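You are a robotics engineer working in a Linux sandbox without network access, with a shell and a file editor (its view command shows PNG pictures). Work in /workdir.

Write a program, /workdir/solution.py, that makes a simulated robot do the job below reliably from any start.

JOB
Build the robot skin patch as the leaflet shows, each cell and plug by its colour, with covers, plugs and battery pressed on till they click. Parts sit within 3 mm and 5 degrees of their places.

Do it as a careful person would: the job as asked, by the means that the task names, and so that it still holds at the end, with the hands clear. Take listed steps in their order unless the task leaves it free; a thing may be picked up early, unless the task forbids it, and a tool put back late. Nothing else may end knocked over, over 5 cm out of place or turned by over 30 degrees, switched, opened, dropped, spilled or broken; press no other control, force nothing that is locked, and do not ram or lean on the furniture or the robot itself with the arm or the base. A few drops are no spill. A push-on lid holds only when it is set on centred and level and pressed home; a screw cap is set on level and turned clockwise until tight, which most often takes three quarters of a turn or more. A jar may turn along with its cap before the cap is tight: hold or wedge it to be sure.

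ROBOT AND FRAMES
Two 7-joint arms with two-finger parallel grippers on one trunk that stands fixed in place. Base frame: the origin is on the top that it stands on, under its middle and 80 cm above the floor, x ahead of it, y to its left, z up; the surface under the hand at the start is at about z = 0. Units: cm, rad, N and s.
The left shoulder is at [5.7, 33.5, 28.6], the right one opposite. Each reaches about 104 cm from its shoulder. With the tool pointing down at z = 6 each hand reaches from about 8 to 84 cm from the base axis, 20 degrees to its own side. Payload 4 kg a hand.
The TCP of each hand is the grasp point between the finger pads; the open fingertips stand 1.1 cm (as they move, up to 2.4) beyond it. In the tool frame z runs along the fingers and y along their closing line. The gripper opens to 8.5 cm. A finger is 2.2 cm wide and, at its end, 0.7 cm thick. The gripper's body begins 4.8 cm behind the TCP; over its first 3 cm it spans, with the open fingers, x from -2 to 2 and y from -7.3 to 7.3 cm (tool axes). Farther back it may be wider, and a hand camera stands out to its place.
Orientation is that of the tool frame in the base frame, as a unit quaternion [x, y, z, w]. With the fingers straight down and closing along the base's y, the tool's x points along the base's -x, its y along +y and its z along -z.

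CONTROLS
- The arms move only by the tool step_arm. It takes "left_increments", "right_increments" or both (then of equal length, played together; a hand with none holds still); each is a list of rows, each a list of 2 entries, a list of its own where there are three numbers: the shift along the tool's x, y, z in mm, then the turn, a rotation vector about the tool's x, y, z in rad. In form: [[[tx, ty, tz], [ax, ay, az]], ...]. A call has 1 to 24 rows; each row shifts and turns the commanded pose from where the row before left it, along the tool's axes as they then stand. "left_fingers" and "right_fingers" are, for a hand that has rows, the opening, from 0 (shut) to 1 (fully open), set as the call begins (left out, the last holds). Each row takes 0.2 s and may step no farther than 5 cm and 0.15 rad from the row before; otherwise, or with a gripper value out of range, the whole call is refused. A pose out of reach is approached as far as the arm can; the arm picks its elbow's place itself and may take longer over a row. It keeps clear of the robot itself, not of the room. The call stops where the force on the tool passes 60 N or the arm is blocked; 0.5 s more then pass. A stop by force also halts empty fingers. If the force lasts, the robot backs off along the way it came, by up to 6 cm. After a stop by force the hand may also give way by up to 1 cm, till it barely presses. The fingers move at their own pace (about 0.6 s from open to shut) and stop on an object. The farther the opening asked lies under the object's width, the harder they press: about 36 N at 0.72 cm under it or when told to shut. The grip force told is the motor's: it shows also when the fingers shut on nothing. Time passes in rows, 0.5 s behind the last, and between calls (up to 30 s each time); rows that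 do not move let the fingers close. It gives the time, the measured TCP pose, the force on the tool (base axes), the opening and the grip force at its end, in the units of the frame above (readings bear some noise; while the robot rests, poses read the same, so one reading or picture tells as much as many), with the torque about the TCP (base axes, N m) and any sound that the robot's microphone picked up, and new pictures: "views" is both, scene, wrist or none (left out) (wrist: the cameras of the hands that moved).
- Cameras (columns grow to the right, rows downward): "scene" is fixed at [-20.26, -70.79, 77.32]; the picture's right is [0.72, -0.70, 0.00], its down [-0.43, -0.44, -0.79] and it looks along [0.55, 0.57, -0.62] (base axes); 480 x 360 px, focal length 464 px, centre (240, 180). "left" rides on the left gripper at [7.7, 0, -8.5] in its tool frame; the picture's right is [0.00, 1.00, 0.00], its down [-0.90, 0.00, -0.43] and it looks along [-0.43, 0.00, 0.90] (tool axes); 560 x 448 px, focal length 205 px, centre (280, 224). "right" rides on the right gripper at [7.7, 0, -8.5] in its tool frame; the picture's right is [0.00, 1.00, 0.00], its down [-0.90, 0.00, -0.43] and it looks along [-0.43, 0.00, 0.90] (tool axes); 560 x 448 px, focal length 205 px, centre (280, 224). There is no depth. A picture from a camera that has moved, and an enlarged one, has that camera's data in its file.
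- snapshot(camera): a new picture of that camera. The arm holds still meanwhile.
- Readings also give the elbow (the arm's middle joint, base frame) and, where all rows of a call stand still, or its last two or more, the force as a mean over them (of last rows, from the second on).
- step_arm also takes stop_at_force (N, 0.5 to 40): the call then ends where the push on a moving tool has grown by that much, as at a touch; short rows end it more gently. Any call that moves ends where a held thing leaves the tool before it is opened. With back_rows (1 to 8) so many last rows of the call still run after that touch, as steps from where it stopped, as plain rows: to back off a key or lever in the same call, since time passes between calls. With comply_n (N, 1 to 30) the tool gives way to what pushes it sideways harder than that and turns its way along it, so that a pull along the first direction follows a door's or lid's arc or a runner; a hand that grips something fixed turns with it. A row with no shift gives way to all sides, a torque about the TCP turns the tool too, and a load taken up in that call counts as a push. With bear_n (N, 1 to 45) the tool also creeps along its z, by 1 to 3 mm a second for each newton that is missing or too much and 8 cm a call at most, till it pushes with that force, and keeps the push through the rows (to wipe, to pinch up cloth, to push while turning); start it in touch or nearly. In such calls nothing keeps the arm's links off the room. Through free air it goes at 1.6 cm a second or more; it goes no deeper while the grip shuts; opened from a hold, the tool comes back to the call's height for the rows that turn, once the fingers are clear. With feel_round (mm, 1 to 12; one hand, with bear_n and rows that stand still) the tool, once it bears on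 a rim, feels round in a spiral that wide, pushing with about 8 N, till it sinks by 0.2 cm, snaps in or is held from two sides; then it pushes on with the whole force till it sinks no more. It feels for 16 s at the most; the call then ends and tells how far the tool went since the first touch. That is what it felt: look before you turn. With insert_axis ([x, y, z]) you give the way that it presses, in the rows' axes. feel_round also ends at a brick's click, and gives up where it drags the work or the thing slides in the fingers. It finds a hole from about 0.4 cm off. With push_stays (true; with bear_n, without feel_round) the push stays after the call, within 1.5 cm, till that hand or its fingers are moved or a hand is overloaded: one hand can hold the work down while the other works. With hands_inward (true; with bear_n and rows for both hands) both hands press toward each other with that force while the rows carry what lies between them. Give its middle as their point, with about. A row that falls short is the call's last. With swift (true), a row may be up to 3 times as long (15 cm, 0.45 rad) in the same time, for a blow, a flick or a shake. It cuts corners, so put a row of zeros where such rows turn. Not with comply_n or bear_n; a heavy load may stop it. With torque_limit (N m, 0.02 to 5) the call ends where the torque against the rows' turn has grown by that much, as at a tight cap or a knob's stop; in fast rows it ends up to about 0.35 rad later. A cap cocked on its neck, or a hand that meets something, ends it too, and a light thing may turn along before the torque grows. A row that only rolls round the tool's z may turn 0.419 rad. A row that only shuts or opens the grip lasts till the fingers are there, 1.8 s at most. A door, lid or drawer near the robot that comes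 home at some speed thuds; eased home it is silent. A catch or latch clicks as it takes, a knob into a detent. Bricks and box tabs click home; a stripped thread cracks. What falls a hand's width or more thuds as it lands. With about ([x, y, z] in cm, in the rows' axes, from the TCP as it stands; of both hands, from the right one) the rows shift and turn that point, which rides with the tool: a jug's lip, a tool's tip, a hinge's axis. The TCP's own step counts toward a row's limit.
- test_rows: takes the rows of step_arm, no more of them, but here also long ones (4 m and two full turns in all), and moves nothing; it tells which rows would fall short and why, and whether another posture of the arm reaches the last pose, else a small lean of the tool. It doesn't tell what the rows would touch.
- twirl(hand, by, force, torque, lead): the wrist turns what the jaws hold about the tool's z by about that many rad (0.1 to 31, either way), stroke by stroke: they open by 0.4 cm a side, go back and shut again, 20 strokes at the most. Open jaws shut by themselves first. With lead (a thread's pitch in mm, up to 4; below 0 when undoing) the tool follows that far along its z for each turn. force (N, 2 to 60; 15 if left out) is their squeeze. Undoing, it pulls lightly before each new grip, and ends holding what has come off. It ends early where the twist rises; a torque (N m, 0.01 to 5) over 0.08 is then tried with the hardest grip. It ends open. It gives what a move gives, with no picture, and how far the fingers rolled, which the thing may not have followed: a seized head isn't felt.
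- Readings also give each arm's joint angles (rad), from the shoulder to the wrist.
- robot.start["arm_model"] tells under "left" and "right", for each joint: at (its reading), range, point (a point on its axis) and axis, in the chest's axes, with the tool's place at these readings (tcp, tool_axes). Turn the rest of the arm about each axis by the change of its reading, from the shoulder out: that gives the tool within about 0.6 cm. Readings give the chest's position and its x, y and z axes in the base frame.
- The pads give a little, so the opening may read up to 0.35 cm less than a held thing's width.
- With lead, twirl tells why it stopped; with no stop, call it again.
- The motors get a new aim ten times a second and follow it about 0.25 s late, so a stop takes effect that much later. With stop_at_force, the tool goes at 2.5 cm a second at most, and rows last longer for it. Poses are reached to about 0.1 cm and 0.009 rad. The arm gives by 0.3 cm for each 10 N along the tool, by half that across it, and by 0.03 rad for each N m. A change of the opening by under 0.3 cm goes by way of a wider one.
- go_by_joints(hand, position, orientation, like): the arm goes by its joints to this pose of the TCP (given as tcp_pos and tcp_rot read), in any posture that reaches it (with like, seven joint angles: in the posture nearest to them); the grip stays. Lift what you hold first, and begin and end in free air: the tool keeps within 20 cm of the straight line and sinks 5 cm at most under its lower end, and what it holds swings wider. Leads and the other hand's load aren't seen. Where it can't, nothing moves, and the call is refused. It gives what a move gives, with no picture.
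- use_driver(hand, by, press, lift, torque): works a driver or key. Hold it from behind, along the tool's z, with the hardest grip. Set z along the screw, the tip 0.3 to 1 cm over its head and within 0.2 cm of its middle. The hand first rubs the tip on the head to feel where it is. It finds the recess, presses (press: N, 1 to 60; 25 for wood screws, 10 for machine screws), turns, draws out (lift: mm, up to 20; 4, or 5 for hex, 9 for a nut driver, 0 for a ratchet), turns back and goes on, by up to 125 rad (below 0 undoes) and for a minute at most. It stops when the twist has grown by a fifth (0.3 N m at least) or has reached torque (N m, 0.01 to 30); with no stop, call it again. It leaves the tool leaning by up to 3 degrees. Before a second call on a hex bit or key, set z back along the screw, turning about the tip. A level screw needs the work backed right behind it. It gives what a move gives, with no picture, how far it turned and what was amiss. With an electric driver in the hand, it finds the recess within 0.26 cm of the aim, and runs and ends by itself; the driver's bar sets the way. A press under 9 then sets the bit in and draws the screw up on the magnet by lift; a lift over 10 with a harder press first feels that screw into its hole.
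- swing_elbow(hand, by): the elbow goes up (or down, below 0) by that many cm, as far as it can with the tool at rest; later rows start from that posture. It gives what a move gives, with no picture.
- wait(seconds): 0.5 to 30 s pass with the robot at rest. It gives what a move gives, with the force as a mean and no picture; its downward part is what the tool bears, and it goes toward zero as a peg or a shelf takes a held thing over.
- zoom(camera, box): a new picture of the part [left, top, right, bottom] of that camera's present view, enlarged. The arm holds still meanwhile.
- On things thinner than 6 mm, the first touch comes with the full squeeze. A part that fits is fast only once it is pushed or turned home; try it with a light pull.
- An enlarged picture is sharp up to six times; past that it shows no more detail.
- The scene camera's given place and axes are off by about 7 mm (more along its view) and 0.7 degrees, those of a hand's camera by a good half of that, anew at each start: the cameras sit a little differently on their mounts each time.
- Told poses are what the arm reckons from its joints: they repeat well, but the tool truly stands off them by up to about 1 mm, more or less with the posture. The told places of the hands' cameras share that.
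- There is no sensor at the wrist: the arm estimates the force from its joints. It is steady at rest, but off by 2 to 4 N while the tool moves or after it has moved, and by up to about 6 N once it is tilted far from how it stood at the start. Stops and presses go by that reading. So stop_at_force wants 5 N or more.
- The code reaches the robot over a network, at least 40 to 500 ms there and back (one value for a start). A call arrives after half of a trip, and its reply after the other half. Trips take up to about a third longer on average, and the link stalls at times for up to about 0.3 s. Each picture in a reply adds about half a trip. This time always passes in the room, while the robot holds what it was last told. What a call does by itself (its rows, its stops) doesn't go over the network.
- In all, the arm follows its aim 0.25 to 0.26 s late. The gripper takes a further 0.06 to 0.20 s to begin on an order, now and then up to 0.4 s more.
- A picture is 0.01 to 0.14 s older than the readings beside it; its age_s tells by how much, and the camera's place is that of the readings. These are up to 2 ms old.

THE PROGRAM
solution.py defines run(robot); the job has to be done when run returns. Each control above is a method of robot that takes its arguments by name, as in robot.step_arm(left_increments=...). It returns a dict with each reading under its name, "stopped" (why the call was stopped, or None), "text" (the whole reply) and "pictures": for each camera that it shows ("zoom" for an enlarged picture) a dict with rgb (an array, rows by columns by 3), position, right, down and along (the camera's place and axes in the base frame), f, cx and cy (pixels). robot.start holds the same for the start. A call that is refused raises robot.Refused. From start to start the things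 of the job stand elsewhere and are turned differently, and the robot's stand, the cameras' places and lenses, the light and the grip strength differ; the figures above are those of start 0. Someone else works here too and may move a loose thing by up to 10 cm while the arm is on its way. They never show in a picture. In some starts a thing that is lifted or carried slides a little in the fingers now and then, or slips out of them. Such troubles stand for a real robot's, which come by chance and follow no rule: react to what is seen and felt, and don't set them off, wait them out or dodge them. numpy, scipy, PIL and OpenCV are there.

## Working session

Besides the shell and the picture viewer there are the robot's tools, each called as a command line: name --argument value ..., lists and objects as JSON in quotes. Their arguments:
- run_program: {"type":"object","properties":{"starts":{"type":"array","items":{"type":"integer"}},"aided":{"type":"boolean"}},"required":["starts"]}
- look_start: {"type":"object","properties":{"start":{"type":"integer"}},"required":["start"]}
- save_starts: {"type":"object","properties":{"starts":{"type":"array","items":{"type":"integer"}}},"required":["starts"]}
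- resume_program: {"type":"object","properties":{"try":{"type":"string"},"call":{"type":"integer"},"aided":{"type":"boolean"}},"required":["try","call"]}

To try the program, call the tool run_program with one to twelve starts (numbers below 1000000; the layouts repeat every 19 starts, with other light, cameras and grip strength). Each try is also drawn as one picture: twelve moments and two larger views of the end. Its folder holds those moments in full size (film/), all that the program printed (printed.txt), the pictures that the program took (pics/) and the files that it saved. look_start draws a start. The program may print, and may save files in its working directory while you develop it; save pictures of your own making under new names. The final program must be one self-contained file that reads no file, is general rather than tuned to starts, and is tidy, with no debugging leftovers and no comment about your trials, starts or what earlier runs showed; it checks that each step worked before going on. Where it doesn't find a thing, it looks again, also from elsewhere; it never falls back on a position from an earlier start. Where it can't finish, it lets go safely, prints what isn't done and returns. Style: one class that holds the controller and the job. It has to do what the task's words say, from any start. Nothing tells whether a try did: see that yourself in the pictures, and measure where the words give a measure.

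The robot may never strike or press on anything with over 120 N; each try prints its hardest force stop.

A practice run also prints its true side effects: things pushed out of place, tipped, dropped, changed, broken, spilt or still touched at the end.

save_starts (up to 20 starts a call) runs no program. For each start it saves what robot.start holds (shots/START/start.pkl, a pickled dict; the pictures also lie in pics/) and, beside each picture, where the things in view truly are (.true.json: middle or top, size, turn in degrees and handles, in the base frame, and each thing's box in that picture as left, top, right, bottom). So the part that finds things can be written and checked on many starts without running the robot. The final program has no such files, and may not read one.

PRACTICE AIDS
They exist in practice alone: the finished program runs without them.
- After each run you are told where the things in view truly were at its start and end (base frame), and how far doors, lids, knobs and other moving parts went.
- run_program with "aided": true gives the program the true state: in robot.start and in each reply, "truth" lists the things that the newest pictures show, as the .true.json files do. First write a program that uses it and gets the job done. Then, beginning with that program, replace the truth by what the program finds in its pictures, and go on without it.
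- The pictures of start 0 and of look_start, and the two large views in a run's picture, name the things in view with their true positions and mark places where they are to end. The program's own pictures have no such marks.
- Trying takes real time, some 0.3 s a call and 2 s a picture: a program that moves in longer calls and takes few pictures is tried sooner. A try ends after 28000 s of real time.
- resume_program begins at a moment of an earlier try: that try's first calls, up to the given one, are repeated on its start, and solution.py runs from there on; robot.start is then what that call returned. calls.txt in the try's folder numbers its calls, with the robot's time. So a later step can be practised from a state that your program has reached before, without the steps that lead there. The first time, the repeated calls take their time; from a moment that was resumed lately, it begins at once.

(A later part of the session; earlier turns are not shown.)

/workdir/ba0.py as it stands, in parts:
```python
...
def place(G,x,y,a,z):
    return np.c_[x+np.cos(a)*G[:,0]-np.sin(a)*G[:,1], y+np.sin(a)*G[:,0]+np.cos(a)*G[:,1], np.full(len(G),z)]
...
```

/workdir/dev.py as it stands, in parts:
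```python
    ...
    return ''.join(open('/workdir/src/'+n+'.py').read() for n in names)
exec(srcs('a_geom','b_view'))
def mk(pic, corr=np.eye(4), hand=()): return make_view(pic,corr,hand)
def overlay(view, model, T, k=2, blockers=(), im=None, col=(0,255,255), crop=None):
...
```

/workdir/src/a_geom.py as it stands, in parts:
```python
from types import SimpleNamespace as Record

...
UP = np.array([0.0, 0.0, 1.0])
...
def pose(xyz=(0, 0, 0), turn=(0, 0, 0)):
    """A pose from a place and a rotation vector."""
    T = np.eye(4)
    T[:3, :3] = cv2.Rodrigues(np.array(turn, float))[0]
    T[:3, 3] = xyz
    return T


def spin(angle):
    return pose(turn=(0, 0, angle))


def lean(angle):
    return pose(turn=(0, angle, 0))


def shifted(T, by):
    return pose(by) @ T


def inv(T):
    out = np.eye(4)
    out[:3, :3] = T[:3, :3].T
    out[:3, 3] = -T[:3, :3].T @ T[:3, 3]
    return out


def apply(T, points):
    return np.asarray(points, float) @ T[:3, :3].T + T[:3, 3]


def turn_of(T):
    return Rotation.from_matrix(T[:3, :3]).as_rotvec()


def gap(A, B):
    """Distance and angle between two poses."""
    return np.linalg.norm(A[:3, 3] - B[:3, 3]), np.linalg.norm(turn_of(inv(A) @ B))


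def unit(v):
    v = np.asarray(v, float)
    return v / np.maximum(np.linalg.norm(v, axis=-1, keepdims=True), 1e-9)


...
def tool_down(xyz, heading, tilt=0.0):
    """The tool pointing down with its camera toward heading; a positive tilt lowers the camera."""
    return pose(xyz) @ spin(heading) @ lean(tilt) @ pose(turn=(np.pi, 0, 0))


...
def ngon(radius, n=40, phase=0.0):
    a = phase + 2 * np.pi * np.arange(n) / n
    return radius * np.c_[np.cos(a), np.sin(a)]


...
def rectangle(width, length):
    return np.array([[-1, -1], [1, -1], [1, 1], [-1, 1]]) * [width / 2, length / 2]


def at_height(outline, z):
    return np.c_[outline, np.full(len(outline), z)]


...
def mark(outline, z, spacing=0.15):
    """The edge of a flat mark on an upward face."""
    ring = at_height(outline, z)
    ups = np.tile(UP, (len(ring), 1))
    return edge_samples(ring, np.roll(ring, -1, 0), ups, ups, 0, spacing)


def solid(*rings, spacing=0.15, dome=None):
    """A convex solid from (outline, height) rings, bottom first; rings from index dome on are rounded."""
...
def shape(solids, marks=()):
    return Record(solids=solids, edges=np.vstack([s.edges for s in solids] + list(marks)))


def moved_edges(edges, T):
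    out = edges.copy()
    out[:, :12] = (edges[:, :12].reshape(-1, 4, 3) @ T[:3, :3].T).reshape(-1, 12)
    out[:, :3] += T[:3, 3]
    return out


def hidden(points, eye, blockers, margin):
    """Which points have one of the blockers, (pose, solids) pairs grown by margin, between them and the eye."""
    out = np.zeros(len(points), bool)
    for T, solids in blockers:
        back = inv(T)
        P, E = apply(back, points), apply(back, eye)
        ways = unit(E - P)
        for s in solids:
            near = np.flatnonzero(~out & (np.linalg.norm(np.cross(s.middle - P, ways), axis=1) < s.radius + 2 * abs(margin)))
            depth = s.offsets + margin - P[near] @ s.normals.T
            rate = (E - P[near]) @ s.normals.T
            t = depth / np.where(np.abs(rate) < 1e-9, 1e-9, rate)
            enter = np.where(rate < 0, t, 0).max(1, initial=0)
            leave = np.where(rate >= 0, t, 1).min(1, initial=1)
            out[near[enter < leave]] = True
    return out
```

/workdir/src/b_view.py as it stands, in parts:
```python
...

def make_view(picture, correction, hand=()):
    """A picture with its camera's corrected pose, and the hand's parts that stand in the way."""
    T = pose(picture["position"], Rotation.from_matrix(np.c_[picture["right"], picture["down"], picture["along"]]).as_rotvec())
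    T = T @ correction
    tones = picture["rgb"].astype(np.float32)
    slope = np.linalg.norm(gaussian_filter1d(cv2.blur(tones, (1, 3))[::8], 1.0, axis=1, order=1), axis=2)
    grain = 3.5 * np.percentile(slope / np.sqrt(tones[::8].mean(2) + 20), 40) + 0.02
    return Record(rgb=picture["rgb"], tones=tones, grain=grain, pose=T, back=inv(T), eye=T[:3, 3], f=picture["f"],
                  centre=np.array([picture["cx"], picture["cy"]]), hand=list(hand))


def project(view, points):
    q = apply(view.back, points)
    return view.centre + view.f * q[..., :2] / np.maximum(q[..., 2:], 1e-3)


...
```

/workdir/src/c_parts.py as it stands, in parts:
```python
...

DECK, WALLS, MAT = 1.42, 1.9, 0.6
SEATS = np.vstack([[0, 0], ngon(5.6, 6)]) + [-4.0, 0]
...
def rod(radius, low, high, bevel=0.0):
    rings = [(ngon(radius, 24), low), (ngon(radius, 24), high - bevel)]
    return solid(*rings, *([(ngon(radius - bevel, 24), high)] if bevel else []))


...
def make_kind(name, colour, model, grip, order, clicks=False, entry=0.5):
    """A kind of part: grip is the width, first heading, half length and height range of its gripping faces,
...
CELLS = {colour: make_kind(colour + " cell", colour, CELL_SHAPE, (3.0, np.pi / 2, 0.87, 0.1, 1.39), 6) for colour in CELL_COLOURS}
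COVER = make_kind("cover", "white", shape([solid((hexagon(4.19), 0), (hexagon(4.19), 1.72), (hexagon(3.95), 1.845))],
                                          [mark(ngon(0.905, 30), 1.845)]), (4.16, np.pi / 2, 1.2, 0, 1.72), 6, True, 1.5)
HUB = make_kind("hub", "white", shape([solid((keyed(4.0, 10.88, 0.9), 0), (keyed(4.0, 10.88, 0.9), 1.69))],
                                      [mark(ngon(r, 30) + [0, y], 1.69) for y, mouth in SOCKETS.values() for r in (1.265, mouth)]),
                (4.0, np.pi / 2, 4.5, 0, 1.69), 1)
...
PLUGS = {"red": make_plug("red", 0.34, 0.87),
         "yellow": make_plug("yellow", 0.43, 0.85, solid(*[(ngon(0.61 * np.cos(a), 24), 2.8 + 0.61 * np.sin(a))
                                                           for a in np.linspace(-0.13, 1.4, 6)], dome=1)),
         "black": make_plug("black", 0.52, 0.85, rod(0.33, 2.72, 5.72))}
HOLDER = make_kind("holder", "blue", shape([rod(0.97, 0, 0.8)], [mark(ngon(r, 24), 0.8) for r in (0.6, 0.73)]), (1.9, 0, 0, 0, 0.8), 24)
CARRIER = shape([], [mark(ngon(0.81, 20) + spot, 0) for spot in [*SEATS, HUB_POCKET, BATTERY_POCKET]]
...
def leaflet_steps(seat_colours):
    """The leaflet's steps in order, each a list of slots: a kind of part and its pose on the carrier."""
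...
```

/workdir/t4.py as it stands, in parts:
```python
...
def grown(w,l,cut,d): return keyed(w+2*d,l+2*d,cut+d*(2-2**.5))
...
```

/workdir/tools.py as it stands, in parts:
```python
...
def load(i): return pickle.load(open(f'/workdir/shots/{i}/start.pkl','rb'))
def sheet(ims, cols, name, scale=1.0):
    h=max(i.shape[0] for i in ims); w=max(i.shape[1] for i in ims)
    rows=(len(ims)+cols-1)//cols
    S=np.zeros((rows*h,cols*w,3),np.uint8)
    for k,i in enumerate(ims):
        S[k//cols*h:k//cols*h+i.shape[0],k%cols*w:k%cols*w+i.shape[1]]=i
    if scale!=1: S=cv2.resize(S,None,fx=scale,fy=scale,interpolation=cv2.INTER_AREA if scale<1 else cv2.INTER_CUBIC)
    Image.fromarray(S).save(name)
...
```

View /workdir/tmp/a.png

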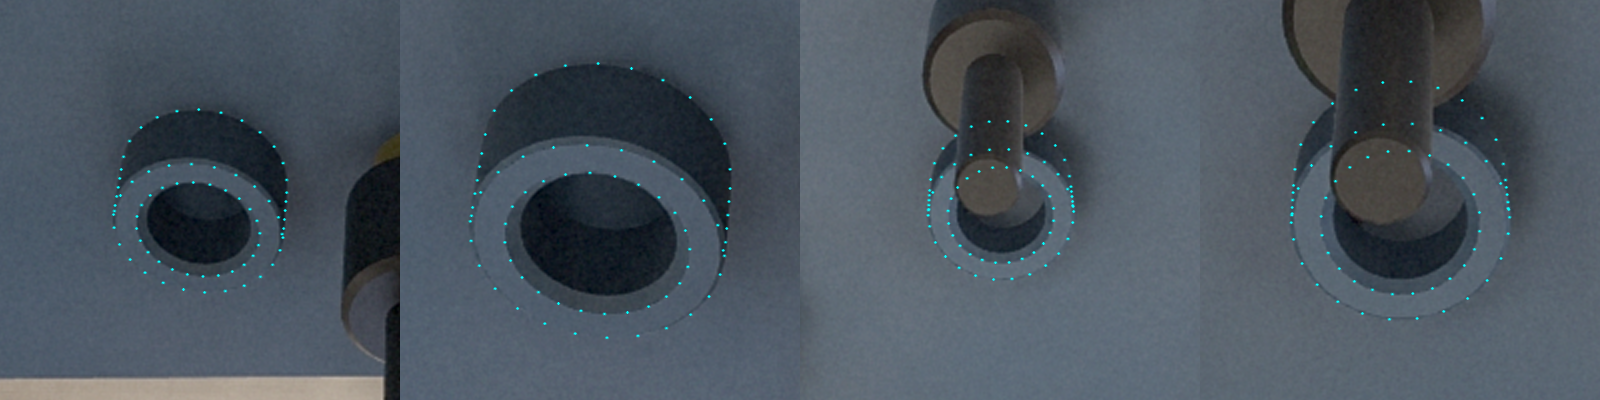

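```bash
cd /workdir && python - <<'EOF'
s=open('src/c_parts.py').read()
s=s.replace('''HOLDER = make_kind("holder", "blue", shape([rod(0.97, 0, 0.8)], [mark(ngon(r, 24), 0.8) for r in (0.6, 0.73)]), (1.9, 0, 0, 0, 0.8), 24)''',
'''HOLDER = make_kind("holder", "blue", shape([rod(1.0, 0, 1.0, 0.07)], [mark(ngon(0.6, 24), 0.87)]), (2.0, 0, 0, 0, 1.0), 24)''')
open('src/c_parts.py','w').write(s)
s=open('src/a_geom.py').read()
s=s.replace('''def unit(v):''','''def between(A, B, share):
    T = A @ pose(turn=share * turn_of(inv(A) @ B))
    T[:3, 3] += share * (B[:3, 3] - A[:3, 3])
    return T


def swing(a, b):
    """The shortest turn from the direction a to the direction b."""
    axis = np.cross(a, b)
    return pose(turn=unit(axis) * np.arctan2(np.linalg.norm(axis), np.dot(a, b)))


def unit(v):''')
s=s.replace('''def hidden(points''','''def moved_shape(model, T):
    solids = []
    for s in model.solids:
        normals = s.normals @ T[:3, :3].T
        solids.append(Record(normals=normals, offsets=s.offsets + normals @ T[:3, 3], middle=apply(T, s.middle), radius=s.radius))
    return Record(solids=solids, edges=moved_edges(model.edges, T))


def hidden(points''')
open('src/a_geom.py','w').write(s)
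EOF
cat > src/e_plan.py <<'EOF'


# ---------------------------------------------------------------- the arms

SIDES = {"left": 1, "right": -1}
SHOULDERS = {hand: np.array([6.0, 33.0 * side, 28.58]) for hand, side in SIDES.items()}
UPPER_ARM, FOREARM, WRIST = 42.08, 31.43, 30.95
CAMERA_MOUNT = pose([7.7, 0, -8.45], [-0.349, -0.349, 1.543])
FULL_OPENING = 8.5


def fingertip(width):
    """How far the fingertips stand beyond the TCP at this opening."""
    return np.sqrt(5.75 ** 2 - (width / 2 - 0.565) ** 2) - 3.3


def hand_boxes(width):
    """The x, y and z ranges of the boxes that enclose the fingers, and of those for the rest of the hand."""
    h, t = width / 2, fingertip(width)
    finger = [((-1.1, 1.1), (h, h + 0.65), (t - 3.75, t)), ((-0.75, 0.75), (h + 0.65, h + 1.25), (t - 3.75, t - 0.7)),
              ((-1.45, 1.45), (h, h + 1.9), (t - 5.8, t - 3.75))]
    link = [((-1.45, 1.45), (h + 1.9, h + 3.3), (t - 5.8, t - 4.3)), ((-2, 2), (1, 6.3 + width / 8), (-9.3, t - 5.8))]
    body = [((-3.75, 3.75), (-3.75, 3.75), (-26, -9.8)), ((-4.8, 4.8), (-4.8, 4.8), (-36, -26)), ((-5.5, -3), (-1.6, 1.6), (-12.2, -8.2)),
            ((3.7, 10), (-1.4, 1.4), (-12.6, -8.2)), ((3, 8.1), (-4.6, 4.6), (-17.3, -13.2))]
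    both = lambda boxes: boxes + [(x, (-y[1], -y[0]), z) for x, y, z in boxes]
    return both(finger), both(link) + body


def box_points(boxes, spacing):
    """Points on the faces of the boxes."""
    points = []
    for box in boxes:
        grid = np.stack(np.meshgrid(*[np.linspace(a, b, int((b - a) / spacing) + 2) for a, b in box]), -1).reshape(-1, 3)
        points.append(grid[np.isclose(grid[:, :, None], np.array(box)).any((1, 2))])
    return np.vstack(points)


@lru_cache(maxsize=None)
def hand_points(width):
    fingers, rest = hand_boxes(width)
    return box_points(fingers, 0.4), box_points(rest, 1.3)


@lru_cache(maxsize=None)
def hand_solids(width):
    """The parts of the hand that its own camera sees."""
    fingers, rest = hand_boxes(width)
    outline = lambda x, y: np.array([[x[0], y[0]], [x[1], y[0]], [x[1], y[1]], [x[0], y[1]]])
    return [solid((outline(x, y), z[0]), (outline(x, y), z[1]), spacing=9) for x, y, z in fingers + rest[:4]]


def posture(hand, T):
    """The joint angles, with the elbow straight over the reach, that put the tool at T (which may be a stack of poses)."""
    wrist = T[..., :3, 3] - WRIST * T[..., :3, 2] - SHOULDERS[hand]
    reach = np.linalg.norm(wrist, axis=-1)
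    elbow = np.arccos(np.clip((reach ** 2 - UPPER_ARM ** 2 - FOREARM ** 2) / (2 * UPPER_ARM * FOREARM), -1, 1))
    azimuth = np.arctan2(wrist[..., 1], wrist[..., 0])
    shoulder = np.arccos(wrist[..., 2] / reach) - np.arctan2(FOREARM * np.sin(elbow), UPPER_ARM + FOREARM * np.cos(elbow))
    forearm = Rotation.from_euler("ZY", np.c_[np.ravel(azimuth), np.ravel(shoulder + elbow)]).as_matrix()
    R = forearm.reshape(T.shape[:-2] + (3, 3)).swapaxes(-1, -2) @ T[..., :3, :3] * [-1, -1, 1]
    sign = np.where(R[..., 0, 2] < 0, -1, 1)
    yaw, bend = np.arctan2(sign * R[..., 1, 2], sign * R[..., 0, 2]), sign * np.arccos(np.clip(R[..., 2, 2], -1, 1))
    roll = np.arctan2(sign * R[..., 2, 1], -sign * R[..., 2, 0])
    side = SIDES[hand]
    return np.stack([-side * azimuth, shoulder, 0 * elbow, elbow, side * yaw, bend, side * roll], -1)


def strain(hand, T):
    """How awkward the tool pose is for the arm: 0 at ease, infinite out of reach."""
    azimuth, _, _, elbow, yaw, bend, roll = np.moveaxis(posture(hand, T), -1, 0)
    twist = np.maximum(np.abs(yaw + roll), np.abs(roll))
    tilt = np.arccos(np.clip(-T[..., 2, 2], -1, 1))
    cost = (np.clip((elbow - 2.3) / 0.2, 0, None) ** 2 + np.clip(1.3 - elbow, 0, None) + (twist / 2.7) ** 4
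            + np.clip(1 - bend / 0.3, 0, 1) + np.clip(np.abs(bend) - 1.5, 0, None) + 0.8 * tilt ** 2)
    reached = (elbow < 2.49) & (elbow > 0.5) & (np.abs(bend) < 1.92) & (twist < 2.8) & (tilt < 1.25) & (np.abs(azimuth) < 2.3)
    return np.where(reached, cost, np.inf)


def stance(hand, xyz, slant, twist):
    """The tool at xyz, its wrist slanted out from over it, turned by twist from having the camera on the far side."""
    back = np.r_[slant, np.sqrt(1 - np.dot(slant, slant))]
    wrist = xyz + WRIST * back - SHOULDERS[hand]
    return pose(xyz) @ swing(UP, back) @ tool_down((0, 0, 0), np.arctan2(wrist[1], wrist[0]) + twist)


def route(hand, A, B):
    """Poses from A to B that keep the wrist within its turning range and far enough from the shoulder."""
    ends = []
    for T in (A, B):
        rest = inv(stance(hand, T[:3, 3], -T[:2, 2], 0)) @ T
        ends.append(np.r_[T[:3, 3], -T[:2, 2], -np.arctan2(rest[1, 0], rest[0, 0])])
    change = ends[1] - ends[0]
    count = int(np.ceil(max(np.linalg.norm(change[:3]) / 3.2, np.linalg.norm(change[3:]) / 0.11, 1)))
    poses = []
    for k in range(1, count):
        state = ends[0] + change * k / count
        xyz, slant = state[:3], state[3:5]
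        wrist = xyz + WRIST * np.r_[slant, np.sqrt(1 - slant @ slant)] - SHOULDERS[hand]
        lacking = np.sqrt(max(26.0 ** 2 - wrist[2] ** 2, 0)) - np.linalg.norm(wrist[:2])
        poses.append(stance(hand, xyz + max(lacking, 0) * unit(wrist * [1, 1, 0]), slant, state[5]))
    return [A] + poses + [B]


# ---------------------------------------------------------------- room and grasps

MAP_CORNER, MAP_SIZE, MAP_CELL = np.array([-15.0, -90.0]), np.array([900, 1800]), 0.1
MARGINS = ((0.1, 0.08), (0.3, 0.14), (0.6, 0.2), (1.2, 0.25))
PLATE = rectangle(25.0, 19.0)
POSTS = [ngon(5.5, 24) + spot for spot in ([6, 33], [6, -33], [0, 0])] + [rectangle(6, 20)]


def make_relief(slabs, parts, far):
    """A height map of (outline, height) slabs and parts, also grown by each margin; beyond x = far lies unknown clutter."""
    slabs = list(slabs) + [(outline, 50.0) for outline in POSTS]
    for part in parts:
        slabs += [(corners[:, :2], corners[:, 2].max()) for corners in (apply(part.pose, s.corners) for s in part.kind.model.solids)]
    heights = np.zeros(MAP_SIZE, np.float32)
    for outline, height in sorted(slabs, key=lambda slab: slab[1]):
        cells = np.round(((outline - MAP_CORNER) / MAP_CELL)[:, ::-1] * 16).astype(np.int32)
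        cv2.fillConvexPoly(heights, cv2.convexHull(cells), float(height), shift=4)
    disc = lambda radius: cv2.getStructuringElement(cv2.MORPH_ELLIPSE, (2 * round(radius / MAP_CELL) + 1,) * 2)
    return Record(heights=heights, far=far, grown=np.stack([cv2.dilate(heights, disc(wide)) + high for wide, high in MARGINS], -1))


def map_cells(points):
    cells = np.clip(np.round((points[..., :2] - MAP_CORNER) / MAP_CELL).astype(int), 0, MAP_SIZE - 1)
    return cells[..., 0], cells[..., 1]


def headroom(relief, points):
    """The least height of the points over the map, for each of the margins."""
    return (points[:, 2:] - relief.grown[map_cells(points)]).min(0)


def crowding(relief, T, width):
    """How near the hand at T comes to anything: 0 well clear, infinite in touch."""
    fingers, rest = hand_points(round(width, 1))
    cost = (np.inf, 2.0, 0.5, 0.1, 0.0)[(headroom(relief, apply(T, fingers)) > 0).sum()]
    if cost < np.inf:
        rest = apply(T, rest)
        overhang = max((rest[:, 0] - 0.55 * rest[:, 2]).max() - relief.far, 0)
        cost += (np.inf, np.inf, np.inf, 0.5, 0.0)[(headroom(relief, rest) > 0).sum()] + (overhang / 2) ** 2
    return cost


def way_out(T):
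    """The most upward direction along which a part can slide between the pads of the tool at T."""
    return unit(UP - T[2, 1] * T[:3, 1])


def grip_table(kind):
    """Ways to hold a part, as tool poses in its frame by grip and heading, with the weakness of each grip."""
    xs, zs = np.meshgrid(np.linspace(-kind.half, kind.half, 1 + int(kind.half / 0.05)), np.linspace(kind.low, kind.high, 18))
    face = np.c_[xs.ravel(), 0 * xs.ravel(), zs.ravel()]
    scale = (kind.high - kind.low) * (2 * kind.half / 1.8 if kind.half else 1) / len(face)
    tip, grips, costs = fingertip(kind.width), [], []
    for pitch, depth, side in product(np.arange(-19, 21) * np.pi / 20, np.arange(-0.6, 0.75, 0.1), (0, -0.35, 0.35, -0.7, 0.7)):
        G = tool_down(kind.middle, 0, pitch) @ pose([side, 0, depth - tip])
        x, _, z = apply(inv(G), face).T
        weights = np.clip(np.minimum(1.1 - np.abs(x), tip - z) / 0.4, 0, 1)
        if weights.sum() * scale > 0.22:
            grips.append(G)
            costs.append(0.5 / min(weights.sum() * scale, 1.1) + abs(np.average(face[:, 0], weights=weights)) + 0.3 * abs(side))
    count = max(kind.order, 2)
    turns = np.array([spin(kind.heading + 2 * np.pi * k / count) for k in range(count)])
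    return turns[None] @ np.array(grips)[:, None], np.array(costs)


def plan_move(kind, table, start, goal, relief, hands, failed=()):
    """The easiest way for one of the hands to take a part at start and hold it at goal, or None."""
    grips, weakness = table
    ends = [start @ grips, goal @ grips]
    tip_corners = np.array([[x, y, fingertip(kind.width), 1] for x in (-1.1, 1.1) for y in (-kind.width / 2, kind.width / 2)]).T
    sunk = [(tools[..., 2, :] @ tip_corners).min(-1) < apply(T, kind.corners)[:, 2].min() + 0.1 for tools, T in zip(ends, (start, goal))]
    best, least = None, 14.0
    for hand in hands:
        costs = [np.where(low, np.inf, strain(hand, tools)) for tools, low in zip(ends, sunk)]
        for other, T in failed:
            if other == hand:
                near = np.linalg.norm(ends[0][..., :3, 3] - T[:3, 3], axis=-1) < 2
                costs[0] += 3 * near * ((ends[0][..., :3, :3] * T[:3, :3]).sum((-1, -2)) > 2.85)
        groups = [np.arange(grips.shape[1])] if kind.order > 1 else [np.array([0]), np.array([1])]
        for headings in groups:
            bounds = weakness + costs[0][:, headings].min(1) + costs[1][:, headings].min(1)
            for k in np.argsort(bounds):
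                if bounds[k] >= least:
                    break
                total, tools = weakness[k], []
                for end, cost, play in zip(ends, costs, (PICK_PLAY, PLACE_PLAY)):
                    spent, choice = least - total, None
                    for h in headings[np.argsort(cost[k, headings])]:
                        if cost[k, h] >= spent:
                            break
                        candidate = cost[k, h] + crowding(relief, end[k, h], kind.width + play)
                        if candidate < spent:
                            spent, choice = candidate, end[k, h]
                    if choice is None:
                        break
                    total += spent
                    tools.append(choice)
                if len(tools) == 2:
                    best, least = Record(hand=hand, pick=tools[0], place=tools[1], goal=goal, cost=total), total
    return best
EOF
python - <<'EOF'
s=open('/workdir/src/a_geom.py').read()
s=s.replace("from types import","import re\nfrom functools import lru_cache\nfrom itertools import permutations, product\nfrom types import")
open('/workdir/src/a_geom.py','w').write(s)
s=open('/workdir/src/e_plan.py').read()
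s=s.replace("FULL_OPENING = 8.5","FULL_OPENING, PICK_PLAY, PLACE_PLAY = 8.5, 0.9, 0.5")
open('/workdir/src/e_plan.py','w').write(s)
EOF
sed -i "s/exec(srcs('a_geom','b_view'))/exec(srcs('a_geom','b_view','c_parts','e_plan'))/" dev.py
cat > t7.py <<'EOF'
from dev import *
C=pose([28.1,2.6,DECK],[0,0,-1.57]); steps=leaflet_steps(['purple','green','orange','green','green','purple','orange'])
t=time.time(); slabs=[(apply(C,at_height(PLATE,0))[:,:2],WALLS),(rectangle(20,25)+[32,32],.6),(rectangle(20,25)+[32,-28],.6)]
rel=make_relief(slabs,[],44); print('relief',time.time()-t)
def show(kind,start,goal,rel):
    t=time.time(); tab=grip_table(kind); t1=time.time(); p=plan_move(kind,tab,start,goal,rel,['left','right'])
    print(kind.name,len(tab[1]),round(t1-t,2),round(time.time()-t1,2),end=' ')
    if p is None: print(None); return
    G=inv(start)@p.pick; tipc=apply(G,[[1.1,0,fingertip(kind.width)],[-1.1,0,fingertip(kind.width)]])
    print(p.hand,round(p.cost,2),'tips z',tipc[:,2].round(2),'tilt',np.degrees(np.arccos(-p.pick[2,2])).round(),np.degrees(np.arccos(-p.place[2,2])).round(),'cam',p.pick[2,0].round(2),posture(p.hand,p.pick).round(2),posture(p.hand,p.place).round(2))
show(CELLS['green'],pose([38,29,.6]),C@steps[0][1].pose,rel)
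show(CELLS['green'],pose([22,38,.6]),C@steps[0][1].pose,rel)
show(COVER,pose([41,-29,.6]),C@steps[1][1].pose,rel)
built=[Record(kind=s.kind,pose=C@s.pose) for s in steps[0][:6]+steps[1][:6]]
show(COVER,pose([35,-29,.6]),C@steps[1][6].pose,make_relief(slabs,built,44))
built=[Record(kind=s.kind,pose=C@s.pose) for s in steps[1]]
rel=make_relief(slabs,built,44)
for x,y,a in ((22.7,-24.7,-7),(18.4,-35.9,-1),(14.9,-21.9,-59),(15.1,-24.4,-94),(19.6,-31.4,79),(19.4,-28.9,120),(23.8,-33.4,-176)): show(HUB,pose([x,y,.6],[0,0,np.radians(a)]),C@steps[2][0].pose,rel)
rel=make_relief(slabs,built+[Record(kind=HUB,pose=C@steps[2][0].pose)],44)
show(PLUGS['red'],pose([19,30,0]),C@steps[3][0].pose,rel)
for a in range(8): show(PLUGS['yellow'],pose([17,28,.85],[0,0,a*np.pi/4])@lean(np.pi/2)@pose([0,0,-1.8]),C@steps[3][1].pose,rel)
EOF
python t7.py
```

```text
relief 0.08794808387756348
green cell 1954 0.16 0.06 left 1.09 tips z [0.65 0.65] tilt 0.0 0.0 cam 0.0 [ 0.12  0.56  0.    2.26 -0.    0.33  0.4 ] [ 0.97  0.61  0.    2.04 -0.    0.49  0.08]
green cell 1954 0.17 0.12 right 2.35 tips z [1.02 0.67] tilt 9.0 9.0 cam 0.16 [ 1.33  1.15  0.    0.79 -0.04  1.05  0.26] [ 1.11  0.6   0.    2.07  0.35  0.42 -1.43]
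cover 2628 0.17 0.07 right 0.6 tips z [0.66 0.66] tilt 0.0 0.0 cam 0.0 [0.11 0.59 0.   2.17 0.   0.39 0.41] [0.99 0.63 0.   1.99 0.   0.52 0.05]
cover 2628 0.17 0.39 right 2.34 tips z [1.26 1.26] tilt 0.0 0.0 cam 0.0 [0.14 0.51 0.   2.35 0.   0.28 0.39] [ 1.13  0.62  0.    1.98  0.    0.54 -0.08]
hub 2660 0.2 0.03 left 1.12 tips z [0.75 0.75] tilt 0.0 0.0 cam 0.0 [ 1.29  0.96  0.    1.23 -0.    0.95  0.4 ] [1.01 0.72 0.   1.77 0.   0.65 2.13]
hub 2660 0.21 0.1 None
hub 2660 0.2 0.02 left 0.95 tips z [0.75 0.75] tilt 0.0 0.0 cam 0.0 [ 1.41  0.87  0.    1.43 -0.    0.84 -1.95] [ 1.01  0.72  0.    1.77 -0.    0.65 -1.01]
hub 2660 0.2 0.03 left 1.05 tips z [0.67 1.02] tilt 9.0 9.0 cam -0.16 [ 1.33  0.95  0.    1.26 -0.18  0.99 -1.16] [ 0.92  0.77  0.    1.66 -0.17  0.81 -0.8 ]
hub 2660 0.2 0.07 left 1.47 tips z [0.75 0.75] tilt 0.0 0.0 cam 0.0 [ 1.36  1.09  0.    0.92 -0.    1.13 -1.17] [1.01 0.72 0.   1.77 0.   0.65 2.13]
hub 2660 0.2 0.04 left 1.52 tips z [0.75 0.75] tilt 0.0 0.0 cam 0.0 [ 1.36  1.03  0.    1.06  0.    1.05 -1.88] [1.01 0.72 0.   1.77 0.   0.65 2.13]
hub 2660 0.2 0.02 left 1.24 tips z [1.02 0.67] tilt 9.0 9.0 cam 0.16 [ 1.29  1.04  0.    1.05 -0.04  0.9   0.23] [ 1.11  0.69  0.    1.86  0.28  0.54 -1.34]
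red plug 1834 0.15 0.22 right 0.68 tips z [1.59 1.24] tilt 9.0 9.0 cam 0.16 [ 1.33  0.95  0.    1.25 -0.1   0.81  0.57] [ 1.02  0.48  0.    2.29  0.44  0.32 -1.44]
yellow plug 1834 0.14 0.24 left 4.19 tips z [2.73 1.17] tilt 45.0 45.0 cam -0.71 [ 0.14  0.86  0.    2.18 -0.13  0.88 -0.02] [ 1.49  0.93  0.    1.6   0.78  1.15 -2.55]
yellow plug 1834 0.15 0.17 left 4.22 tips z [2.73 1.17] tilt 45.0 45.0 cam -0.71 [-0.4   0.86  0.    2.34 -0.41  0.73  0.03] [ 1.49  0.93  0.    1.6   0.78  1.15 -2.55]
yellow plug 1834 0.15 0.13 None
yellow plug 1834 0.15 0.13 None
yellow plug 1834 0.15 0.16 None
yellow plug 1834 0.14 0.16 None
yellow plug 1834 0.14 0.25 right 4.4 tips z [1.17 2.73] tilt 45.0 45.0 cam 0.71 [ 1.28  0.88  0.    2.06  0.37 -0.59 -0.1 ] [1.11 1.   0.   1.43 0.32 1.45 0.3 ]
yellow plug 1834 0.15 0.29 right 3.34 tips z [1.24 2.24] tilt 63.0 27.0 cam 0.89 [ 0.9   1.17  0.    1.57 -1.47  1.1   2.68] [ 0.81  0.82  0.    1.6  -0.01  1.19 -0.02]
```

```bash
cd /workdir && cat > src/f_ctrl.py <<'EOF'


# ---------------------------------------------------------------- the robot

WIDE_VIEW = [105, 0, 455, 280]
STILL = [[0, 0, 0], [0, 0, 0]]


class SkinPatchBuilder:
    """Drives the two arms and builds the skin patch."""

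    def __init__(self, robot):
        self.robot = robot
        self.now = robot.start
        self.sounds = []
        self.aims = {hand: self.tool(hand) for hand in SIDES}
        self.mounts = {hand: inv(self.tool(hand)) @ camera_pose(robot.start["pictures"][hand]) for hand in SIDES}
        self.corrections = {hand: np.eye(4) for hand in SIDES}
        self.whites = {}
        self.active = None
        self.carriers = {}
        self.steps = []
        self.loose = []
        self.mats = {}
        self.tables = {}

    # ------------------------------------------------------------ controller

    def call(self, control, **arguments):
        reply = getattr(self.robot, control)(**arguments)
        for line in reply["text"].splitlines():
            if line.startswith("heard"):
                self.sounds += re.findall("snap|pop", line)
        if "left_tcp_pos" in reply:
            self.now = reply
        return reply

    def tool(self, hand):
        return pose(self.now[hand + "_tcp_pos"], Rotation.from_quat(self.now[hand + "_tcp_rot"]).as_rotvec())

    def width(self, hand):
        return self.now[hand + "_grip_width"]

    def step(self, hand, rows, **options):
        return self.call("step_arm", **{hand + "_increments": rows}, **options)

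    def set_fingers(self, hand, width):
        self.step(hand, [STILL], **{hand + "_fingers": min(width / FULL_OPENING, 1.0)})

    def follow(self, hand, poses, stride=4.0, **options):
        """Moves the tool through the poses and tells whether it got there. Rows add to the commanded pose, kept in aims."""
        path = [self.aims[hand]]
        for B in poses:
            A, (distance, angle) = path[-1], gap(path[-1], B)
            count = int(np.ceil(max(distance / stride, angle / 0.145) - 1e-3))
            path += [between(A, B, (k + 1) / count) for k in range(count)]
        for first in range(0, len(path) - 1, 23):
            leg = path[first:first + 24]
            steps = [inv(A) @ B for A, B in zip(leg, leg[1:])]
            reply = self.step(hand, [[(10 * s[:3, 3]).tolist(), turn_of(s).tolist()] for s in steps] + [STILL], **options)
            distance, angle = gap(self.tool(hand), leg[-1])
            self.aims[hand] = between(leg[-1], self.tool(hand), 1.0 if reply["stopped"] or distance > 0.16 or angle > 0.02 else 0.25)
            if reply["stopped"] or distance > 1.0 or angle > 0.06:
                return False
        return True

    def rearrange(self, hand, T):
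        """Goes to T by the joints, into the posture with the elbow up."""
        try:
            self.call("go_by_joints", hand=hand, position=T[:3, 3].tolist(), like=posture(hand, T).tolist(),
                      orientation=Rotation.from_matrix(T[:3, :3]).as_quat().tolist())
        except self.robot.Refused:
            return False
        self.aims[hand] = self.tool(hand)
        return gap(self.tool(hand), T)[0] < 1.0

    def travel(self, hand, goal, load=None):
        """Goes up as far as the way asks, across and down to goal. A load is the held part's corners in the tool's frame."""
        self.take_turn(hand)
        relief = self.relief(posts=False)
        points = np.vstack([*hand_points(round(self.width(hand), 1))] + ([] if load is None else [load]))
        poses = route(hand, self.aims[hand], goal)
        level = max(T[2, 3] + max(4.3 - P[:, 2].min(), 0.8 - headroom(relief, P)[-1]) for T, P in ((T, apply(T, points)) for T in poses))
        raised = lambda T, z: shifted(T, UP * max(z - T[2, 3], 0))
        holding = self.width(hand)
        arrived = self.follow(hand, [raised(T, level) for T in poses] + [goal])
        if load is not None and self.width(hand) < holding - 0.4:
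            return False
        joints = np.array(self.now[hand + "_joint angles"])
        if not arrived or abs(joints[2]) > 0.9:
            high = max(level + 6, 14)
            self.follow(hand, [raised(self.aims[hand], high)])
            arrived = self.rearrange(hand, raised(goal, high)) and self.follow(hand, [goal])
        return arrived

    def park_pose(self, hand):
        return stance(hand, np.array([26.0, 54.0 * SIDES[hand], 26.0]), np.zeros(2), 0)

    def take_turn(self, hand):
        """Only one hand works at a time; the other stands aside."""
        if self.active not in (hand, None):
            self.travel(self.active, self.park_pose(self.active))
        self.active = hand

    def unfold(self):
        for hand, side in SIDES.items():
            clear = self.tool(hand)
            clear[:3, 3] = [34, 40 * side, 34]
            self.follow(hand, [clear])
            self.rearrange(hand, self.park_pose(hand))

    def picture(self, hand, target=None, span=None):
        """An enlarged picture from the hand's camera: of span cm around the target, or else of all that the hand leaves free."""
        box = WIDE_VIEW
        if target is not None:
            camera = self.robot.start["pictures"][hand]
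            full = np.array(camera["rgb"].shape[1::-1])
            q = apply(inv(self.tool(hand) @ self.mounts[hand] @ self.corrections[hand]), target)
            size = full * np.clip(span * camera["f"] / q[2] / full[1], 1 / 6, 0.7)
            corner = np.clip([camera["cx"], camera["cy"]] + camera["f"] * q[:2] / q[2] - size / 2, 0, full - size)
            box = [*corner.tolist(), *(corner + size).tolist()]
        picture = self.call("zoom", camera=hand, box=box)["pictures"]["zoom"]
        tool = camera_pose(picture) @ inv(self.mounts[hand])
        white = self.whites.setdefault(hand, white_of(picture["rgb"]))
        return make_view(picture, self.corrections[hand], tool, hand_solids(round(self.width(hand), 1)), white)
EOF
cat > src/collect.py <<'EOF'

    def relief(self, posts=True): return make_relief([],[],50,posts)
def white_of(rgb): return np.ones(3)
import pickle
def run(robot):
    b=SkinPatchBuilder(robot); log=[]; f=open('log.txt','w')
    oc=b.call
    def call(control,**a):
        r=oc(control,**a)
        if control=='zoom': log.append(dict(hand=a['camera'],pic=r['pictures']['zoom'],width=b.width(a['camera']),tag=b.tag))
        else: print(control,r['t'],r['stopped'],r['left_tcp_pos'],r['right_tcp_pos'],np.round(r['left_joint angles'],1),np.round(r['right_joint angles'],1),file=f)
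        return r
    b.call=call
    b.unfold()
    for hand,side in SIDES.items():
        for y in (58,44,28,12,0):
            b.tag=y; print(b.travel(hand,tool_down([28,y*side,24],0)),file=f); b.picture(hand)
    b.take_turn('left')
    pickle.dump(dict(log=log,mounts=b.mounts),open('stations.pkl','wb')); f.close()
EOF
python - <<'EOF'
s=open('/workdir/src/b_view.py').read()
a=s.index('def make_view'); b=s.index('def project')
s=s[:a]+'''def camera_pose(picture):
    return pose(picture["position"], Rotation.from_matrix(np.c_[picture["right"], picture["down"], picture["along"]]).as_rotvec())


def make_view(picture, correction, tool, hand, white):
    """A picture with its camera's corrected pose, the hand that stands in the way and the colour of white."""
    T = camera_pose(picture) @ correction
    tones = picture["rgb"].astype(np.float32)
    slope = np.linalg.norm(gaussian_filter1d(cv2.blur(tones, (1, 3))[::8], 1.0, axis=1, order=1), axis=2)
    grain = 3.5 * np.percentile(slope / np.sqrt(tones[::8].mean(2) + 20), 40) + 0.02
    return Record(rgb=picture["rgb"], tones=tones, grain=grain, white=white, pose=T, back=inv(T), eye=T[:3, 3], f=picture["f"],
                  centre=np.array([picture["cx"], picture["cy"]]), tool=tool, hand=[(tool, hand)])


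'''+s[b:]
open('/workdir/src/b_view.py','w').write(s)
s=open('/workdir/src/e_plan.py').read()
s=s.replace("def make_relief(slabs, parts, far):","def make_relief(slabs, parts, far, posts=True):").replace("[(outline, 50.0) for outline in POSTS]","[(outline, 50.0) for outline in POSTS if posts]").replace("ngon(5.5, 24)","ngon(5.0, 24)")
open('/workdir/src/e_plan.py','w').write(s)
d=open('/workdir/dev.py').read()
d=d.replace("def mk(pic, corr=np.eye(4), hand=()): return make_view(pic,corr,hand)","def mk(pic, corr=np.eye(4), width=None, white=np.ones(3)*180): return make_view(pic,corr,camera_pose(pic)@inv(CAMERA_MOUNT),[] if width is None else hand_solids(round(width,1)),white)")
open('/workdir/dev.py','w').write(d)
EOF
sed -i 's/DECK, WALLS, MAT = 1.42, 1.9, 0.6/DECK, WALLS, MAT = 1.42, 2.0, 0.6/' src/c_parts.py
cat src/a_geom.py src/b_view.py src/c_parts.py src/e_plan.py src/f_ctrl.py src/collect.py > solution.py; python -c "exec(open('solution.py').read())"
```

```text
(no output)
```

run_program --starts '[3]'

```text
start 3: the program ran to its end; ended at 60 s after 26 calls; force stops 0; side effects: none; picture: runs/010_start3/film.png
truly, at the start (base frame, cm): skin carrier middle [23.8, -12.4, 1.0], turned -95.0 degrees; range cell middle [27.2, 18.8, 1.5], turned 103.0 degrees; force cell middle [31.3, 12.4, 1.5], turned -157.0 degrees; heat cell middle [31.4, 30.2, 1.5], turned 127.0 degrees; force cell middle [26.2, 26.7, 1.5], turned -90.0 degrees; force cell middle [26.2, 13.1, 1.5], turned -90.0 degrees; range cell middle [36.1, 18.1, 1.5], turned 87.0 degrees; heat cell middle [33.0, 6.3, 1.5], turned -90.0 degrees; skin hub middle [18.4, -35.9, 1.5], turned -1.0 degrees; cell cover middle [33.1, -31.7, 1.5], turned -91.0 degrees; cell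 cover middle [33.0, -38.7, 1.5], turned -91.0 degrees; cell cover middle [32.8, -45.7, 1.5], turned -91.0 degrees; cell cover middle [32.8, -64.3, 0.9], turned 119.0 degrees; cell cover middle [25.6, -31.5, 1.5], turned -91.0 degrees; cell cover middle [25.5, -38.5, 1.5], turned -91.0 degrees; cell cover middle [25.3, -45.5, 1.5], turned -91.0 degrees
truly, at the end (base frame, cm): skin carrier middle [23.8, -12.4, 1.0], turned -95.0 degrees; range cell middle [27.2, 18.8, 1.5], turned 103.0 degrees; force cell middle [31.3, 12.4, 1.5], turned -157.0 degrees; heat cell middle [31.4, 30.2, 1.5], turned 127.0 degrees; force cell middle [26.2, 26.7, 1.5], turned -90.0 degrees; force cell middle [26.2, 13.1, 1.5], turned -90.0 degrees; range cell middle [36.1, 18.1, 1.5], turned 87.0 degrees; heat cell middle [33.0, 6.3, 1.5], turned -90.0 degrees; skin hub middle [18.4, -35.9, 1.5], turned -1.0 degrees; cell cover middle [33.1, -31.7, 1.5], turned -91.0 degrees; cell cover middle [33.0, -38.7, 1.5], turned -91.0 degrees; cell cover middle [32.8, -45.7, 1.5], turned -91.0 degrees; cell cover middle [32.8, -64.3, 0.9], turned 119.0 degrees; cell cover middle [25.6, -31.5, 1.5], turned -91.0 degrees; cell cover middle [25.5, -38.5, 1.5], turned -91.0 degrees; cell cover middle [25.3, -45.5, 1.5], turned -91.0 degrees
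```

```bash
cd /workdir && cat runs/010_start3/log.txt | cut -c1-170; python -c "
from tools import *
L=pickle.load(open('runs/010_start3/stations.pkl','rb'))['log']
sheet([l['pic']['rgb'] for l in L],5,'tmp/a.png',0.68)"
```

```text
step_arm 4.2 None [33.96, 39.99, 34.05] [46.27, -48.38, 28.1] [ 1.2 -0.3  1.2  1.8  0.3  1.4  3.1] [ 0.2  0.4  0.8  1.6 -0.3  1.3 -2.5]
go_by_joints 13.9 None [25.95, 53.99, 25.98] [46.28, -48.38, 28.1] [-0.4  0.   0.4  2.   0.   1.1  0. ] [ 0.2  0.4  0.8  1.6 -0.3  1.3 -2.5]
step_arm 15.7 None [25.96, 53.99, 25.98] [33.95, -40.04, 34.01] [-0.4  0.   0.4  2.   0.   1.1  0. ] [ 0.5 -0.1  0.7  1.8  0.1  1.4 -3. ]
go_by_joints 25.2 None [25.96, 53.99, 25.99] [26.04, -54.03, 26.03] [-0.4  0.   0.4  2.   0.   1.1  0. ] [-0.2  0.   0.6  2.   0.   1.1  0. ]
step_arm 27.8 None [28.06, 57.97, 24.0] [26.04, -54.02, 26.02] [-0.5  0.1  0.4  1.9 -0.1  1.1  0.9] [-0.2  0.   0.6  2.   0.   1.1  0. ]
True
step_arm 30.2 None [27.97, 43.98, 24.02] [26.04, -54.02, 26.03] [-0.3 -0.1  0.2  2.2  0.   1.   0.5] [-0.2  0.   0.6  2.   0.   1.1  0. ]
True
step_arm 33.0 None [28.03, 28.02, 24.07] [26.04, -54.02, 26.03] [-0.  -0.1 -0.2  2.2 -0.   1.1 -0.2] [-0.2  0.   0.6  2.   0.   1.1  0. ]
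True
step_arm 35.5 None [28.03, 12.03, 24.07] [26.04, -54.02, 26.03] [ 0.3  0.1 -0.5  2.   0.1  1.1 -0.8] [-0.2  0.   0.6  2.   0.   1.1  0. ]
True
step_arm 37.6 None [28.03, -0.05, 24.08] [26.03, -54.03, 26.03] [ 0.6  0.3 -0.6  1.7  0.2  1.1 -1.2] [-0.2  0.   0.6  2.   0.   1.1  0. ]
True
step_arm 42.5 None [25.97, 54.02, 26.04] [26.04, -54.02, 26.03] [-0.4  0.   0.4  2.  -0.   1.1  0. ] [-0.2  0.   0.6  2.   0.   1.1  0. ]
step_arm 45.1 None [25.99, 54.02, 26.04] [27.99, -57.99, 24.04] [-0.4  0.   0.4  2.  -0.   1.1  0. ] [-0.3  0.1  0.6  2.  -0.1  1.1  1. ]
True
step_arm 47.5 None [25.98, 54.02, 26.04] [27.95, -43.95, 23.97] [-0.4  0.   0.4  2.  -0.   1.1  0. ] [-0.1 -0.1  0.4  2.2  0.   1.1  0.4]
True
step_arm 50.2 None [25.99, 54.02, 26.04] [27.95, -28.01, 24.03] [-0.4  0.   0.4  2.  -0.   1.1  0. ] [ 0.2 -0.1 -0.   2.2 -0.   1.1 -0.2]
True
step_arm 52.8 None [25.98, 54.03, 26.04] [27.92, -11.94, 24.03] [-0.4  0.   0.4  2.  -0.   1.1  0. ] [ 0.4  0.1 -0.3  2.   0.   1.1 -0.8]
True
step_arm 54.9 None [25.98, 54.03, 26.04] [28.02, 0.04, 24.01] [-0.4  0.   0.4  2.  -0.   1.1  0. ] [ 0.7  0.3 -0.4  1.7  0.1  1.1 -1.1]
True
step_arm 59.7 None [25.99, 54.01, 26.03] [25.91, -54.07, 25.98] [-0.4  0.   0.4  2.  -0.   1.1  0. ] [-0.3  0.   0.6  2.  -0.   1.1  0. ]
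```

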